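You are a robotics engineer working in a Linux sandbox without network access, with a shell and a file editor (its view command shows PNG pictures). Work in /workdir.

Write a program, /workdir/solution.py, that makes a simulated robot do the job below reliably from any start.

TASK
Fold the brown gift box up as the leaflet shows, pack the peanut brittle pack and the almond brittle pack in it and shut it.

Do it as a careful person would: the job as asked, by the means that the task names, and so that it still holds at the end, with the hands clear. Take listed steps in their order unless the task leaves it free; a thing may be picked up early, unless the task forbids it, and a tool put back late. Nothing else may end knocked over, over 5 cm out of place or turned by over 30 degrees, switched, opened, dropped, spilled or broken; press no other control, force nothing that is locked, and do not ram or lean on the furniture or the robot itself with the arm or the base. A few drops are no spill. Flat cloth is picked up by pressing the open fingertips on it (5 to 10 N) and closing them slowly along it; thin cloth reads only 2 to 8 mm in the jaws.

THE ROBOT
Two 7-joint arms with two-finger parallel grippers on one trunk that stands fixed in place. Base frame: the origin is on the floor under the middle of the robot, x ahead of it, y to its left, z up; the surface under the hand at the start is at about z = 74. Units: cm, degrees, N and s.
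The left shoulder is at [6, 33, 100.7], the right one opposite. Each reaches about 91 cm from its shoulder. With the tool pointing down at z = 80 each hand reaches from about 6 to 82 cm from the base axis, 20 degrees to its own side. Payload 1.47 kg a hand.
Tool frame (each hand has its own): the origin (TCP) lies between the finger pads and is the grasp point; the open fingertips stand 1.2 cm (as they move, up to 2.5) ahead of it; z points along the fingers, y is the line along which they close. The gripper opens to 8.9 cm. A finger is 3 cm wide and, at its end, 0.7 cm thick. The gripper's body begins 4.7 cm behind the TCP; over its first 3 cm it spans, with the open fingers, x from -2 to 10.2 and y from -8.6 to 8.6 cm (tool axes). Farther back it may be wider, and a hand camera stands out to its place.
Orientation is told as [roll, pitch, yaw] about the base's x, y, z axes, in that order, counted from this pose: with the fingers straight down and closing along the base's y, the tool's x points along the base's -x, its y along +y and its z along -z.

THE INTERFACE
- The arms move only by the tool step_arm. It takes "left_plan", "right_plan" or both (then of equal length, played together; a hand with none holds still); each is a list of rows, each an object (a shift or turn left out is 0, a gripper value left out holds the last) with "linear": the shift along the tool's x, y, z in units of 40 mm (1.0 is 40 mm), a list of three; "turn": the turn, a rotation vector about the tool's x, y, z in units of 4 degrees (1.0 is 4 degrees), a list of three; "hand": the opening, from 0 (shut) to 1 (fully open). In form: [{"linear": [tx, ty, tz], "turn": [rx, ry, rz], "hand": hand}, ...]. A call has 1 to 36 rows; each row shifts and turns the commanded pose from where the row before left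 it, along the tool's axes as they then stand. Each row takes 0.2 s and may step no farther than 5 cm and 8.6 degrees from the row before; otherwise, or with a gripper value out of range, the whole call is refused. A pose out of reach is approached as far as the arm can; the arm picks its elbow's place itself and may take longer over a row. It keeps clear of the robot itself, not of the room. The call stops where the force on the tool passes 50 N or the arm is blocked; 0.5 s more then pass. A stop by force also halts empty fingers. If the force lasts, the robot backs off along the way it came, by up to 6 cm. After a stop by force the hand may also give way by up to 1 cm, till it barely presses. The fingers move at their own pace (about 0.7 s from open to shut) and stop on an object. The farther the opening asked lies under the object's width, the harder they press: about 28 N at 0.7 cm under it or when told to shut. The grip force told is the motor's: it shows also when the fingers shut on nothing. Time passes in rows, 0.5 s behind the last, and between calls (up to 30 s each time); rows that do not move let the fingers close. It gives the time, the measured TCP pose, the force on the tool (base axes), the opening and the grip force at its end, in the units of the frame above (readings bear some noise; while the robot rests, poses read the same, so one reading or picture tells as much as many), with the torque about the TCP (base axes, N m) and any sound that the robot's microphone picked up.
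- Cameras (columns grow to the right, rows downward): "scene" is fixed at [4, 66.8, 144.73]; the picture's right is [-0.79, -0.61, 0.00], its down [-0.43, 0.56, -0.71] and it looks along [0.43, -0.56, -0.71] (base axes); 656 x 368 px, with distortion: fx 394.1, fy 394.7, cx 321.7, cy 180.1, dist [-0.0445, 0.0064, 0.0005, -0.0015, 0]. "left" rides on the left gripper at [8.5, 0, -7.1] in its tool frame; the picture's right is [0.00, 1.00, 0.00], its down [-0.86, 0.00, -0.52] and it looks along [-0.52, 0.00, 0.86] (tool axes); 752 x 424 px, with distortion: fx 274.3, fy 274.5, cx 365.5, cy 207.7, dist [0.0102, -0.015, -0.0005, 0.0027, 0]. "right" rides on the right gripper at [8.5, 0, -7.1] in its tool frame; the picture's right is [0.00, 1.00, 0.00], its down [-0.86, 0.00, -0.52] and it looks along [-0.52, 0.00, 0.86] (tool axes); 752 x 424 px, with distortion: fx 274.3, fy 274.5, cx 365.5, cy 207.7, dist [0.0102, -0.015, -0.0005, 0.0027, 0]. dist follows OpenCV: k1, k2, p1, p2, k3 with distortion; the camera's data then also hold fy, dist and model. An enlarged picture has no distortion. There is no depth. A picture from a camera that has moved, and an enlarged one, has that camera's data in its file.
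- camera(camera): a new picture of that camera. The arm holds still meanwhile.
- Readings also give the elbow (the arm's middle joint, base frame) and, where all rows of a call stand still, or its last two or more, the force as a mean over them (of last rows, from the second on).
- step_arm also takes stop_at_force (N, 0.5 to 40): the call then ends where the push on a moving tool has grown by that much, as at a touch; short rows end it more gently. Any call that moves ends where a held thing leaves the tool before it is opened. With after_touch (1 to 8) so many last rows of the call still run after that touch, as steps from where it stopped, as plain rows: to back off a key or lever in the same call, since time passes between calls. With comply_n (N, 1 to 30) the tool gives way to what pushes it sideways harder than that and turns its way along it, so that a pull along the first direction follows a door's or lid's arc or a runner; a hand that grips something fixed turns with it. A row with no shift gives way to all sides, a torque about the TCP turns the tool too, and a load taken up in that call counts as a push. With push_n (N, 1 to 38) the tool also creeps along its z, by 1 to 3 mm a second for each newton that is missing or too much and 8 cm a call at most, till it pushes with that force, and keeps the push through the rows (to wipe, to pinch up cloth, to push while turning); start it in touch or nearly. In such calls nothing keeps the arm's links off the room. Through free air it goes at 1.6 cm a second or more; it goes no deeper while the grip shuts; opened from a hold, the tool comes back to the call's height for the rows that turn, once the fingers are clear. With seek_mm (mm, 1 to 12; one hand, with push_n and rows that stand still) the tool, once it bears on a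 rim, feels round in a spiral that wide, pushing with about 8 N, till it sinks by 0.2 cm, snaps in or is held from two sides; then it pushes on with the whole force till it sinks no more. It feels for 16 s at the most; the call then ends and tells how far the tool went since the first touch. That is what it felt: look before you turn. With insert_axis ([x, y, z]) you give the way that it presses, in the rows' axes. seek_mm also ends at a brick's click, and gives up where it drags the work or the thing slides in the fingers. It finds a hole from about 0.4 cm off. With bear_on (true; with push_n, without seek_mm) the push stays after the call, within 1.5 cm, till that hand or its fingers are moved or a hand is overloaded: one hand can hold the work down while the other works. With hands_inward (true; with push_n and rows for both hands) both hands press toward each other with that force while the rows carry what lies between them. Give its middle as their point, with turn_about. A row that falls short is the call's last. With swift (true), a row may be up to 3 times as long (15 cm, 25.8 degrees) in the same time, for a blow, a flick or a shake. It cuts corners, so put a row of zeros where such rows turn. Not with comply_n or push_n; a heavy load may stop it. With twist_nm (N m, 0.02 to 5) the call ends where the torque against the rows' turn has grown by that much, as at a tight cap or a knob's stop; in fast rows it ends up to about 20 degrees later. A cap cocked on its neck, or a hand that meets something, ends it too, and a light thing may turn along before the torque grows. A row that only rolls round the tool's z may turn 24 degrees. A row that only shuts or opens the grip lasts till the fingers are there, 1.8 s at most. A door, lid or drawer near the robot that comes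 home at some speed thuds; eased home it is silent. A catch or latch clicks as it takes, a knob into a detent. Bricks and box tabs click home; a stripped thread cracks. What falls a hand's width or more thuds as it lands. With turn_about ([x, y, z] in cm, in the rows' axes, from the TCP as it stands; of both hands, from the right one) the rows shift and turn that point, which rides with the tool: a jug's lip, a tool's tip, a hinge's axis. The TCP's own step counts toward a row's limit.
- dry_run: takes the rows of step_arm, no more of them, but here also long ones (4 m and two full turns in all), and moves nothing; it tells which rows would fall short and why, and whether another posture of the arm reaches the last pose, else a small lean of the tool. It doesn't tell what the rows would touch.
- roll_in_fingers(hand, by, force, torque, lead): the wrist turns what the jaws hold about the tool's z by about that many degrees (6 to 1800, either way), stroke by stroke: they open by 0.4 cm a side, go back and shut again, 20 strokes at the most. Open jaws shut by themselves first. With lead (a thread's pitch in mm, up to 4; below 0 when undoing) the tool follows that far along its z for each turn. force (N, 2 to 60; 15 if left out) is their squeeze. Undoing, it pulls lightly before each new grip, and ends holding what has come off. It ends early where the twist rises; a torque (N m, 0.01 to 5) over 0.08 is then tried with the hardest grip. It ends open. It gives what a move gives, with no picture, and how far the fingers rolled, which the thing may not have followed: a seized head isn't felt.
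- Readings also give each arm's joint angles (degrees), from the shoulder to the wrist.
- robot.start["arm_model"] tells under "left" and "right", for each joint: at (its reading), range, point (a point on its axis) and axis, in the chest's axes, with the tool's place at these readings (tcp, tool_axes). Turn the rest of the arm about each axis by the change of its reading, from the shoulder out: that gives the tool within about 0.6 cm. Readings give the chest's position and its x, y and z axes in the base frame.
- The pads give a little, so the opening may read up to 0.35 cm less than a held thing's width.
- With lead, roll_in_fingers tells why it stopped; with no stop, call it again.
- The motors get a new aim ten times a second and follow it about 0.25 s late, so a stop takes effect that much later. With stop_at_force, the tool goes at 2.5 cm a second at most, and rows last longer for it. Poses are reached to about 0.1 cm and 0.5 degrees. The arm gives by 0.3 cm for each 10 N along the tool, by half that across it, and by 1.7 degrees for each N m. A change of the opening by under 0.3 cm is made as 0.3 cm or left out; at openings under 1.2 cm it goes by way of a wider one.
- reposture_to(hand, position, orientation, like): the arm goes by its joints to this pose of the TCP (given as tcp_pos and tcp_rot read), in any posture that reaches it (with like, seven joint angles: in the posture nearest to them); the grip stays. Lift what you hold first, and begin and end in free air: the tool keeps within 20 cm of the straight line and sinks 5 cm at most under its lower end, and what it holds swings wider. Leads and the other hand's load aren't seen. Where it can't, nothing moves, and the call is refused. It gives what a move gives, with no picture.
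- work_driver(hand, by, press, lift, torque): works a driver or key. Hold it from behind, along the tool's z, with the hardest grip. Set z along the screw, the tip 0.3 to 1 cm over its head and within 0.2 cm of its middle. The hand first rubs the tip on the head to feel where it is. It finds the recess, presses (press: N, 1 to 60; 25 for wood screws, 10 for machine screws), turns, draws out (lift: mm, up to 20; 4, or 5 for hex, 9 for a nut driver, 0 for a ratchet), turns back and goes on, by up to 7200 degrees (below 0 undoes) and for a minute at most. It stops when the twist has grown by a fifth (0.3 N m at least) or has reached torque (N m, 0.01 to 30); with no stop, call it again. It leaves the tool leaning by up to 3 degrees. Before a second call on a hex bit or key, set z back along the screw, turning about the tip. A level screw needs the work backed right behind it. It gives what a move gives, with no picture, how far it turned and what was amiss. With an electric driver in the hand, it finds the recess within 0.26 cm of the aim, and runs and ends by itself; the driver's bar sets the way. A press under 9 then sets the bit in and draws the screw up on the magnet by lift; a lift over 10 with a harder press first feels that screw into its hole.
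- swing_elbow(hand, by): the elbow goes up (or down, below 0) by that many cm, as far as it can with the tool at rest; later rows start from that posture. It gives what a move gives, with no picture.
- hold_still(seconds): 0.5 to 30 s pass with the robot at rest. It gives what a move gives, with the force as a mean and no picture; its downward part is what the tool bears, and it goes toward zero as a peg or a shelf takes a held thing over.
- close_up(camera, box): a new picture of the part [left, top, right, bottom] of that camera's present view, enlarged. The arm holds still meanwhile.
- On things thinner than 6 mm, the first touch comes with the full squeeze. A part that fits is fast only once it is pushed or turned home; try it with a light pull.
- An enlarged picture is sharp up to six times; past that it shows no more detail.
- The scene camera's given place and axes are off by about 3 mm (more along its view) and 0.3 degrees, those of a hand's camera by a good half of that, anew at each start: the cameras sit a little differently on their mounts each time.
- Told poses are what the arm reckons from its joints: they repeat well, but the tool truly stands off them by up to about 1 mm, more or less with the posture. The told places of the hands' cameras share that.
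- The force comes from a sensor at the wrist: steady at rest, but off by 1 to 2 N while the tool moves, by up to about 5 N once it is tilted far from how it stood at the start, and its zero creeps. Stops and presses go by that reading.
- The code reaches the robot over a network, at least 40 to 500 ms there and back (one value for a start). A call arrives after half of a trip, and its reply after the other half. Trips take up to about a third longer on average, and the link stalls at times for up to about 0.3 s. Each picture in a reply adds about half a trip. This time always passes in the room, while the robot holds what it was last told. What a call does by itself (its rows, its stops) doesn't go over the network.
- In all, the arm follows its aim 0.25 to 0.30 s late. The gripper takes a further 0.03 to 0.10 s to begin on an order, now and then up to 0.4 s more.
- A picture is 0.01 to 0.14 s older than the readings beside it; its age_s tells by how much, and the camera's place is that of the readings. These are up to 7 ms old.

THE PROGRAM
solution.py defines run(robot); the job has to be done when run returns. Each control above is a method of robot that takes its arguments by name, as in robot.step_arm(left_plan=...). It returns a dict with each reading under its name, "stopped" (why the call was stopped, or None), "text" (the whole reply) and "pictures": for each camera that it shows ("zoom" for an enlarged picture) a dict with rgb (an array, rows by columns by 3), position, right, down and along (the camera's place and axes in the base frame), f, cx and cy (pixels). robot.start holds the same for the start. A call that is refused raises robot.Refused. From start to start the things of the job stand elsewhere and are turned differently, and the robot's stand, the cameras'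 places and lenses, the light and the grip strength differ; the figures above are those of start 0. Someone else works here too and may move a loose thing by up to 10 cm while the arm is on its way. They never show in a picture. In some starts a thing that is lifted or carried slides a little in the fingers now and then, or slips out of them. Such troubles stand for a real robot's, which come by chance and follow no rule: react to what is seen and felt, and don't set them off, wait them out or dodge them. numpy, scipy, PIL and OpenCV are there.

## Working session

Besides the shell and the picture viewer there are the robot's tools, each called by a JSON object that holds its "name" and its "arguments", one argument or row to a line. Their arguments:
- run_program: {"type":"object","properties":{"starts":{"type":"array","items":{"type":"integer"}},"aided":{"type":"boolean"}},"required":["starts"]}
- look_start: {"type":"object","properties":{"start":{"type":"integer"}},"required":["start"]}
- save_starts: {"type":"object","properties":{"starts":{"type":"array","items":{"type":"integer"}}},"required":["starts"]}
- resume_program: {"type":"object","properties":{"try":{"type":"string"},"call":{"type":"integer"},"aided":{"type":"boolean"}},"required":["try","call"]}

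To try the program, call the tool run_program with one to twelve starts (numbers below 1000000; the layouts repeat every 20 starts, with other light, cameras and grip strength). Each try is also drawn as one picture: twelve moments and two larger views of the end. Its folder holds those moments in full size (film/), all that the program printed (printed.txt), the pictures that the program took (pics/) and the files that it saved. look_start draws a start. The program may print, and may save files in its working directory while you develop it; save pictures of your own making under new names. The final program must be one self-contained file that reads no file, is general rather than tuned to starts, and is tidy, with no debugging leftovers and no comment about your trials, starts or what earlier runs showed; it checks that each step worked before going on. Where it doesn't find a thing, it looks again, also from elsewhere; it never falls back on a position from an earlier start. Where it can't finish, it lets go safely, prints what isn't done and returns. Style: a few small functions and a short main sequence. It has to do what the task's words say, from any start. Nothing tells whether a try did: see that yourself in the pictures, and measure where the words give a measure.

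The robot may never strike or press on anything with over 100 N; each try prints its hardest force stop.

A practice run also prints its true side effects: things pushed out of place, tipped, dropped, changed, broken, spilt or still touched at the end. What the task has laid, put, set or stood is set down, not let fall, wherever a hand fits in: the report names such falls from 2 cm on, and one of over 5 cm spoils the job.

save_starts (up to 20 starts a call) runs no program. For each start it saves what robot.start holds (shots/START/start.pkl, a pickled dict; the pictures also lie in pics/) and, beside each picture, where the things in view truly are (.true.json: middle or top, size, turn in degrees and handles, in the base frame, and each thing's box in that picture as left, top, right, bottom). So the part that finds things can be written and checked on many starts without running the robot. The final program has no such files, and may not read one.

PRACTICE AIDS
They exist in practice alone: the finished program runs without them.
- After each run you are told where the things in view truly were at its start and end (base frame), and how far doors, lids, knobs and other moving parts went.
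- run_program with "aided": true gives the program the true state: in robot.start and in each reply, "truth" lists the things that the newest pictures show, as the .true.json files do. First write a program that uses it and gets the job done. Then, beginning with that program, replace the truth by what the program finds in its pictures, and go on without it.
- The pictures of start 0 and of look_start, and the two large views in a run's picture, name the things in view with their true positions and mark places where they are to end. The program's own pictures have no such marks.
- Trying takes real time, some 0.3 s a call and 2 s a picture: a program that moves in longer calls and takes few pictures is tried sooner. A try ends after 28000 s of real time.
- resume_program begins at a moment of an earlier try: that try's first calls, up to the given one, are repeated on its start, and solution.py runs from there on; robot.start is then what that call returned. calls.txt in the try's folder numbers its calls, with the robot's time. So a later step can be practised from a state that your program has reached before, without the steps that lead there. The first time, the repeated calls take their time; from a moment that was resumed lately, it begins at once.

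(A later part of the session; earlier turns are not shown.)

```bash
cd /workdir; cat dev/main.py dev/dbg.py dev/b.py dev/s.sh dev/p.sh dev/vv.py dev/smoke.py
```

```text
# ---- The steps

ASIDE = vec(46, -26)


def lay_out(left, right, box):
    """slide the flat box to where both hands reach it"""
    for _ in attempts('the flat box did not slide into place', 14):
        right.unpin()
        hover(right, ASIDE)
        box, view = survey(left, BLANK)
        edge = board_edge(view, box)
        y = max(19, edge + 22.5)
        goal = Frame(48 - (y - 19) / 2, y, 1)
        if not goal.is_near(box, 1.5, 4):
            drag(left, box, goal, edge)
            continue
        calibrate(left, box)
        right.swing_to(box.pose((0, -14, 18), tool(90, 33), 6), -270)
        box = hold(right, left, box, BLANK, (0, -3), 33, 30)
        if goal.is_near(box, 3, 6):
            return box


def fold_sides(left, right, box):
    """fold the sides up"""
    for side in (1, -1):
        fold_flap(left, right, box, Flap(vec(side * 8.6, 2.5, 0), side * U, 4.45), 150, 76, 10)
        box, _ = survey(left, OPEN, box)
    return box


def fold_ears(left, right, box):
    """fold the ears in"""
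    fold_ear_pair(left, box, 1)
    left.swing_to(box.pose((0, 14, 20), tool(270, -35), 6), 270)
    if not left.pin(box, (0, 1.5), tool(270, -35), 20):
        raise Trouble('the box could not be held down')
    right.unpin()
    fold_ear_pair(right, box, -1)
    return box


def fold_front(left, right, box):
    """roll the front wall over the ears till its tabs click"""
    heard = left.clicks + right.clicks
    for _ in attempts('the tabs did not click'):
        right.swing_to(box.pose((0, -16, 20), tool(90), HALF), -270)
        for side in (1, -1):
            nudge(right, box, side)
        raise_front(right, left, box)
        left.bear(box.axes @ V * 3 - 28 * UP)
        roll_front(right, box)
        pinch_front(right, box)
        press_front(right, box)
        if left.clicks + right.clicks >= heard + 2:
            return box


def slide_tray(left, right, box):
    """draw the tray to where both hands reach its lid"""
    goal = Frame(46, box.origin[1] - 7, 0)
    at = lambda frame, z: frame.pose((0, -7.27, z), tool(180), 1)
    for _ in attempts('the tray did not slide into place'):
        right.unpin()
        right.move(at(box, 8), width=4, settle=1)
        right.move(at(box, 2))
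        right.grip(0.8); show(right,'pinch')
        left.unpin()
        left.move(box.pose((0, 23, 20), tool(270), 6))
        right.move(at(goal, 2), step=0.8, swing=2, settle=1); show(right,'slid')
        right.grip(3)
        right.move(at(goal, 9), goal.pose((0, -12, 13), tool(90, 25), 6))
        box = hold(right, left, goal, TRAY, (0, -1.5), 32, 30)
        if goal.is_near(box, 3, 8):
            return box


def fold_back(left, right, box):
    """fold the back wall up with the lid"""
    stand_lid(left, box, 17.9, flat=True)
    return box


def fold_lid_flaps(left, right, box):
    """fold the lid's wings and tuck in"""
    lay_lid(left, box)
    right.unpin()
    right.move(box.pose((0, 12, 14), tool(90, 33), 6))
    if not right.pin(box, (0, 16.6), tool(90, 33), 30):
        raise Trouble('the lid could not be held down')
    left.unpin()
    box, _ = survey(left, BACK, box, 30)
    for side in (1, -1):
        fold_flap(left, right, box, Flap(vec(side * 8.2, 22.2, 0), side * U, 3.65), 163, 82, 4)
    fold_flap(left, right, box, Flap(26.4 * V, V, 3.7), 100, 38, 0.5, force=16)
    right.unpin()
    right.move(box.pose((0, 8, 16), tool(90, 33), 6), box.pose((0, -12, 14), tool(90, 25), 6))
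    return box


def open_lid(left, right, box):
    """stand the lid up again"""
    box = hold_tray(right, left, box, RIM)
    stand_lid(left, box, 14.35)
    right.unpin()
    return box


def put_packs_in(left, right, box):
    """put the peanut and the almond brittle in"""
    side = 1
    for colour in (red, green):
        spot = ASIDE
        for _ in attempts('a pack could not be put in', 7):
            pack = find_pack(right, colour, spot)
            box, _ = survey(left, RIM, box, 26)
            u, v, _ = box.local(pack.point(corners(PACK))).T
            print('  in box', box.local(pack.origin)[:2], round(pack.yaw - box.yaw, 1))  #D
            if max(abs(u)) < 7.5 and max(abs(v - 0.6)) < 6.5:
                break
            spot = pack.origin
            if pick(right, pack, colour):
                put_in(right, left, box, 3.45 * side)
                spot = box.point(-7 * V)
        side = -np.sign(u.mean())
    return box


def shut(left, right, box):
    """shut the lid"""
    for _ in attempts('the lid did not stay down'):
        right.swing_to(box.pose((0, -14, 18), tool(90, 25), 6), -270)
        box = hold_tray(right, left, box, RIM)
        shut_lid(left, right, box)
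        hover(right, ASIDE)
        press_lid(left, box)
        left.wait(5); show(left,'rest')
        if is_shut(left, box):
            return box


STEPS = [lay_out, fold_sides, fold_ears, fold_front, slide_tray, fold_back, fold_lid_flaps, open_lid, put_packs_in, shut]


def let_go(hand):
    """Take a hand gently off whatever it holds or presses, and lift it clear."""
    if hand.pinning:
        hand.unpin()
    elif hand.aim[0][2] < TABLE + 12:
        hand.grip(hand.read('grip_width') + 1.2)
    hand.shift(0, 0, max(TABLE + 24 - hand.aim[0][2], 0), step=1.5)


def run(robot):
    left, right, box = Hand(robot, 'left'), Hand(robot, 'right'), None
    left.other, right.other = right, left
    for done, step in enumerate(STEPS):
        try:
            box = step(left, right, box)
        except (Trouble, robot.Refused) as trouble:
            print(f'Stopped: {trouble}. Not done:', '; '.join(step.__doc__ for step in STEPS[done:]))
            let_go(left)
            let_go(right)
            return
    print('The box is folded, packed and shut.')

import pickle
np.set_printoptions(precision=2, suppress=True, linewidth=200)
LAST = {}
HIDE = set()
NCALL = [0]
DATA = []
def log(h):
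    r = h.reply; LAST['r'] = r; NCALL[0] += 1
    if r.get('truth'): LAST['t'] = r['truth']
    extra = [l for l in r['text'].split('\n') if any(k in l for k in ('reach','sound','click','heard','left the','slid'))]
    extra = [e for e in extra if not e.startswith('stopped')]
    if (r['stopped'] and 'stop_at' not in str(r['stopped']) and 'left the tool' not in str(r['stopped'])) or extra: print('   !!', r['time_s'], h.side, str(r['stopped'])[:70], [e[:150] for e in extra if not e.startswith('stopped')])
def rec(h):
    DATA.append(dict(side=h.side, aim=h.aim, meas=h.measured(), F=h.read('ft_force')-h.zero, T=h.read('wrist_torque'), q=h.read('joint angles')))
def dump(robot):
    pickle.dump((DATA, robot.start.get('arm_model')), open('data.pkl','wb'))
def truth():
    t = LAST['r'].get('truth') or LAST.get('t') or []
    if isinstance(t, dict): t = t['things']
    return {x['name'].replace('brown gift box','').strip() or 'box': x for x in t}
def true_frame():
    T = truth(); c = np.array(T['box']['centre'][:2]); yaw = T['box']['yaw']
    if 'lid' in T and abs(T['lid']['now'])<40 and 'front wall' in T:
        d = np.array(T['lid']['pivot'][:2]) - T['front wall']['pivot'][:2]
        yaw = (yaw + ((np.degrees(np.arctan2(d[1], d[0]))-90-yaw+180)%360-180)*0.6)
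    return Frame(c[0], c[1], yaw)
SEEN = {}
def show(h, tag='', cam=None):
    """Force, width, and those truths that changed since the last line."""
    if cam: snap(h.robot, cam)
    T = truth(); ab = lambda n: ''.join(w[0] for w in n.split()).upper()
    now = {ab(n): round(t['now']) for n, t in T.items() if 'now' in t}
    for n, k in (('box', 'box'), ('peanut brittle pack', 'P'), ('almond brittle pack', 'A')):
        if n in T: now[k] = ','.join(f'{x:g}' for x in (*T[n]['centre'][:2 + (n != 'box')], T[n]['yaw'], *([T[n]['tilt']] if T[n].get('tilt') else [])))
    new = {k: v for k, v in sorted(now.items()) if SEEN.get(k, 0) != v and not (k in HIDE and abs(SEEN.get(k, 0) - v) < 4)}; SEEN.update(new)
    print(tag, h.side[0], *(h.read('ft_force')-h.zero).round(0).astype(int), 'w' + str(h.read('grip_width').round(1)), '|', ' '.join(f'{k}={v}' for k, v in new.items()))
def snap(robot, cam='scene', at=None, size=25):
    if at is None: LAST['r'] = robot.camera(camera=cam); return
    if 'p' not in SCENE: SCENE['p'] = robot.start['pictures'].get('scene') or robot.camera(camera='scene')['pictures']['scene']
    p = SCENE['p']
    d = np.array(at)-p['position']; z = d@p['along']; c = p['cx']+p['f']*(d@p['right'])/z; r = p['cy']+p['f']*(d@p['down'])/z; s = size*p['f']/z
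    robot.close_up(camera='scene', box=[int(max(0,c-s)),int(max(0,r-s*.56)),int(min(655,c+s)),int(min(367,r+s*.56))])
SCENE = {}
def arm_model(robot): return robot.start.get('arm_model') or {'left': {'at': [39.52, -15.84, -14.57, 119.68, -4.05, 75.72, -153.41], 'range': [[-175.0, 175.0], [-116.0, 118.0], [-175.0, 175.0], [-3.0, 181.0], [-175.0, 175.0], [-95.0, 178.0], [-175.0, 175.0]], 'point': [[6.0, 33.0, 0.0], [6.0, 33.0, 0.0], [-0.17, 38.09, 28.19], [4.44, 36.0, 29.57], [36.1, 20.84, 28.61], [36.1, 20.84, 28.61], [42.9, 17.45, 18.91]], 'axis': [[0.0, 0.0, -1.0], [0.6364, 0.7714, 0.0], [0.2106, -0.1737, -0.962], [0.4292, 0.9006, -0.0687], [-0.8674, 0.4322, 0.2467], [0.4459, 0.8951, -0.0002], [0.0002, 0.0001, 1.0]], 'slides': [False, False, False, False, False, False, False], 'tcp': [42.9, 17.45, 3.93], 'tool_axes': [[-1.0, -0.0019, 0.0002], [-0.0019, 1.0, -0.0001], [-0.0002, -0.0001, -1.0]]}, 'right': {'at': [80.71, -29.89, -48.45, 123.31, -22.39, 78.45, -138.96], 'range': [[-175.0, 175.0], [-116.0, 118.0], [-175.0, 175.0], [-3.0, 181.0], [-175.0, 175.0], [-95.0, 178.0], [-175.0, 175.0]], 'point': [[6.0, -33.0, 0.0], [6.0, -33.0, 0.0], [3.64, -47.41, 25.4], [8.01, -45.06, 27.14], [36.34, -24.31, 27.31], [36.34, -24.31, 27.31], [42.07, -19.32, 17.61]], 'axis': [[0.0, 0.0, 1.0], [-0.9869, 0.1615, 0.0], [-0.0805, -0.4917, 0.867], [-0.5497, 0.7475, 0.3729], [0.7391, 0.6433, -0.2], [-0.6566, 0.7543, -0.0003], [0.0004, 0.0, -1.0]], 'slides': [False, False, False, False, False, False, False], 'tcp': [42.08, -19.32, 2.63], 'tool_axes': [[-1.0, -0.0001, -0.0004], [-0.0001, 1.0, 0.0], [0.0004, 0.0, -1.0]]}}

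def capsules(reply, side, model):
    spin, off, A, P = np.eye(3), np.zeros(3), [], []
    for axis, point, by in zip(model['axis'], model['point'], np.array(reply[side+'_joint angles'])-model['at']):
        A.append(spin@axis); P.append(spin@point+off); st = Rotation.from_rotvec(A[-1]*by, degrees=True).as_matrix()
        spin, off = st@spin, st@(off-P[-1])+P[-1]
    tcp = spin@model['tcp']+off; ax = Rotation.from_euler('xyz', reply[side+'_tcp_rot'], degrees=True).as_matrix()@DOWN
    x,y,z = ax.T; w = 2.2+reply[side+'_grip_width']/2
    return [(P[1],P[3],5.5),(P[3],P[5],4.5),(P[5]-6*A[5],P[5]+6*A[5],4.2),(P[5],P[6]-9*z,4.3),(P[6]-10*z,tcp-9*z,4.2),(tcp-7*z-w*y,tcp-7*z+w*y,2),(tcp+8.5*x-8*z,tcp+3*x-12*z,2),
            (tcp+1*z+(w-2)*y,tcp-5*z+(w-1)*y,1.3),(tcp+1*z-(w-2)*y,tcp-5*z-(w-1)*y,1.3)]
def clearance(h):
    M = arm_model(h.robot); t = np.linspace(0,1,12)[:,None]
    a, b = [capsules(h.reply, s, M[s]) for s in ('left','right')]
    return min(np.linalg.norm((p+(q-p)*t)[:,None]-(u+(v-u)*t)[None],axis=2).min()-r-s for p,q,r in a for u,v,s in b)
def hands(robot):
    L, R = Hand(robot,'left'), Hand(robot,'right'); LAST['r']=robot.start; L.other, R.other = R, L
    return L, R
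LOG = open('log.txt', 'w'); VIEWS = []
import builtins, traceback
def print(*a): builtins.print(*a, file=LOG, flush=True)
def keep(h, pic):
    VIEWS.append(dict(t=h.robot._t, side=h.side, pic=pic, err=h.aim[1] @ h.camera_error, truth=h.robot._last.get('truth')))
    if h.robot._last.get('truth'): LAST['r'] = h.robot._last
class Spy:
    def __init__(self, robot): self._r = robot; self._t = robot.start['time_s']
    def __getattr__(self, name):
        f = getattr(self._r, name)
        if name == 'start': return dict(f, arm_model=arm_model(self._r))
        if name == 'Refused': return f
        def call(*a, **k):
            r = f(*a, **k); self._t = r.get('time_s', self._t); self._last = r; return r
        return call
STATES = {}
def mark(L, R, box, name):
    if L.side != 'left': L, R = R, L
    STATES[name] = (L.robot._t, [(h.aim[0].tolist(), h.aim[1].tolist(), h.zero.tolist(), h.camera_error.tolist(), h.pinning) for h in (L, R)], box and (*box.origin[:2].tolist(), float(box.yaw)))
    T = truth(); ab = lambda n: ''.join(w[0] for w in n.split()).upper()
    print('==', name, round(L.robot._t), box and np.r_[box.origin[:2], box.yaw].round(1), 'T', SEEN.get('box'), ' '.join(f'{k}={v}' for k, v in SEEN.items() if k != 'box' and v))
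def dev_run(robot):
    robot = Spy(robot); L, R = hands(robot); box = None; steps = [s for s in DEV_STEPS]
    if STATE:
        for h, s in zip((L, R), STATE[1]): h.aim = (np.array(s[0]), np.array(s[1])); h.zero = np.array(s[2]); h.camera_error = np.array(s[3]); h.pinning = s[4]
        box = Frame(*STATE[2])
    names = [s.__name__ for s in steps]
    try:
        for step in steps[names.index(FIRST) if FIRST else 0:names.index(UNTIL) + 1 if UNTIL else None]:
            mark(L, R, box, step.__name__); box = step(L, R, box)
        mark(L, R, box, (names + ['end'])[names.index(step.__name__) + 1])
    except Exception as e:
        print(traceback.format_exc()); builtins.print('FAILED', step.__name__, repr(e)[:200]); let_go(L); let_go(R)
    finally:
        pickle.dump(STATES, open('aims.pkl','wb')); pickle.dump(VIEWS, open('views.pkl','wb'))
"""b.py [run first] [until=step]: build a dev solution.py; with run and first, embed the state at that step's start."""
import sys, pickle, glob, os
args = [a for a in sys.argv[1:] if '=' not in a]; opt = dict(a.split('=') for a in sys.argv[1:] if '=' in a)
state = first = None
if args:
    d = glob.glob(f'/workdir/runs/{args[0]}*')[0]; first = args[1]
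    state = pickle.load(open(d+'/aims.pkl','rb'))[opt.get('at', first)]
    calls = [l.split() for l in open(d+'/calls.txt') if l[0].isdigit()]
    print('resume', os.path.relpath(d,'/workdir'), 'call', [c for c in calls if abs(float(c[1])-state[0]) < 0.06][-1][0])
if 'final' in opt:
    import re
    src = ''.join(open(f'/workdir/dev/{n}.py').read() for n in ('core','see','fold','main'))
    src = ''.join(re.sub(r'; show\(.*', '', l) for l in src.splitlines(True) if not l.rstrip().endswith('#D'))
    assert 'show(' not in src and '#D' not in src
    open('/workdir/solution.py','w').write(src); print(len(src.splitlines()), 'lines; longest', max(map(len, src.splitlines()))); sys.exit()
src = ''.join(open(f'/workdir/dev/{n}.py').read() for n in ('core','dbg','see','fold','main',*opt.get('with','').split()))
open('/workdir/solution.py','w').write(src + f"\nSTATE, FIRST, UNTIL = {state!r}, {first!r}, {opt.get('until')!r}\nDEV_STEPS = globals().get('DEV_STEPS', STEPS)\nrun = dev_run\n")
#!/bin/bash
# s.sh run-prefix [pattern]: step lines of each start
for d in /workdir/runs/${1}*; do echo "# $(basename $d)"; grep -E "${2:-^==|!!|Trouble|Error|Refused}" $d/log.txt | sed -E 's/  +/ /g; s/\[ /[/g; s/<run_path>.//' | cut -c1-${W:-170}; done
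#!/bin/bash
# p.sh [from to] [run prefix]
d=$(ls -d /workdir/runs/${3}* | tail -1)
sed -E 's/  +/ /g; s/\[ /[/g; s/ 74\.[0-9] / /' $d/log.txt | cut -c1-${W:-150} | sed -n "${1:-1},${2:-60}p"
"""vv.py run i,j,..: montage of the program's own views, with hidden pixels in blue."""
import pickle, sys, glob
exec(open('/workdir/dev/core.py').read()); exec(open('/workdir/dev/see.py').read())
Vs=pickle.load(open(glob.glob(f'/workdir/runs/{sys.argv[1]}*')[0]+'/views.pkl','rb')); ims=[]
for i in map(int,sys.argv[2].split(',')):
    w=View(Vs[i]['pic']); im=np.uint8(np.clip(np.exp(w.light)*225,0,255).astype(float).clip(0,255))[:,:,::-1].copy(); im[np.isnan(w.light[...,0])]=(120,40,0)
    cv2.putText(im,f"{i} {Vs[i]['side']} t={Vs[i]['t']}",(5,20),0,.6,(0,0,255),2); ims.append(im)
if len(ims)%2: ims.append(ims[0]*0)
cv2.imwrite('/workdir/dev/a.jpg',np.vstack([np.hstack(ims[k:k+2]) for k in range(0,len(ims),2)])); print(len(Vs))
"""Run solution.py against a robot without physics, to catch slips of the pen."""
import os, pickle, numpy as np, sys, builtins
from scipy.spatial.transform import Rotation as Ro
os.makedirs('/tmp/smoke', exist_ok=True); os.chdir('/tmp/smoke')
G = {}; exec(compile(open('/workdir/solution.py').read(), 'solution.py', 'exec'), G)
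start = pickle.load(open('/workdir/shots/4/start.pkl','rb')); start.pop('truth', None)
pic = pickle.load(open('/workdir/runs/062_start2/views.pkl','rb'))['L']
D = G['DOWN']
class Robot:
    class Refused(Exception): pass
    def __init__(s): s.start = start; s.r = dict(start, stopped=None, text='heard: click, click'); s.n = 0
    def out(s): s.n += 1; s.r['time_s'] = round(s.r['time_s'] + .5, 1); return dict(s.r)
    def step_arm(s, left_plan=None, right_plan=None, **o):
        for side, plan in (('left', left_plan), ('right', right_plan)):
            if plan is None: continue
            assert 1 <= len(plan) <= 36
            p = np.array(s.r[side+'_tcp_pos'], float); A = Ro.from_euler('xyz', s.r[side+'_tcp_rot'], degrees=True).as_matrix() @ D
            for row in plan:
                assert np.linalg.norm(row['linear'])*4 <= 5 and np.linalg.norm(row['turn'])*4 <= 8.6 and 0 <= row.get('hand', 0) <= 1
                p = p + A @ np.array(row['linear'])*4; A = A @ Ro.from_rotvec(np.array(row['turn'])*4, degrees=True).as_matrix()
                if 'hand' in row: s.r[side+'_grip_width'] = row['hand']*8.87; s.r[side+'_grip_force'] = 22
            s.r[side+'_tcp_pos'] = p.tolist(); s.r[side+'_tcp_rot'] = Ro.from_matrix(A @ D).as_euler('xyz', degrees=True).tolist(); s.r['time_s'] += .2*len(plan)
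        return s.out()
    def reposture_to(s, hand, position, orientation, like): s.r[hand+'_tcp_pos'] = position; s.r[hand+'_tcp_rot'] = orientation; return s.out()
    def hold_still(s, seconds): return s.out()
    def camera(s, camera): return dict(pictures={camera: pic}, text='', stopped=None)
    def close_up(s, camera, box): return dict(pictures={}, text='', stopped=None)
def wrap(owner, name, value):
    if name not in (owner if isinstance(owner, dict) else vars(owner)): return
    f = owner[name] if isinstance(owner, dict) else getattr(owner, name)
    def g(*a, **k):
        try: f(*a, **k)
        except G['Trouble']: pass
        return value(*a, **k)
    owner.__setitem__(name, g) if isinstance(owner, dict) else setattr(owner, name, g)
F = G['Frame']
for n in ('touch', 'bear', 'pin'): wrap(G['Hand'], n, lambda *a, **k: True)
wrap(G, 'locate', lambda view, shape, guess=None: guess or F(48, 19, 1)); wrap(G, 'board_edge', lambda *a: -10); wrap(G, 'prise', lambda *a, **k: 0.1)
wrap(G, 'angle_seen', lambda *a, **k: 90); wrap(G['View'], 'is_bare', lambda *a, **k: True); wrap(G, 'pick', lambda *a: True)
import itertools; PK = itertools.cycle([F(45, -20, 20), F(49, 12.3, 0)]); wrap(G, 'find_pack', lambda *a, **k: next(PK))
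G['RNG'] = 0
r = Robot(); G['run'](r); builtins.print('smoke: calls', r.n, 'time', r.r['time_s'])
if os.path.exists('log.txt'):
    t = open('log.txt').read()
    if 'Traceback' in t: builtins.print(t[t.index('Traceback'):][-900:])
```

```bash
cd /workdir; python3 dev/b.py; python3 dev/smoke.py | tail -5; ls runs | tail -3
```

```text
   !! 652.8 right None ['heard: click, click']
   !! 653.7 right None ['heard: click, click']
   !! 654.8 right None ['heard: click, click']
   !! 657.9 right None ['heard: click, click']

084_start0
085_start0
086_start0
```

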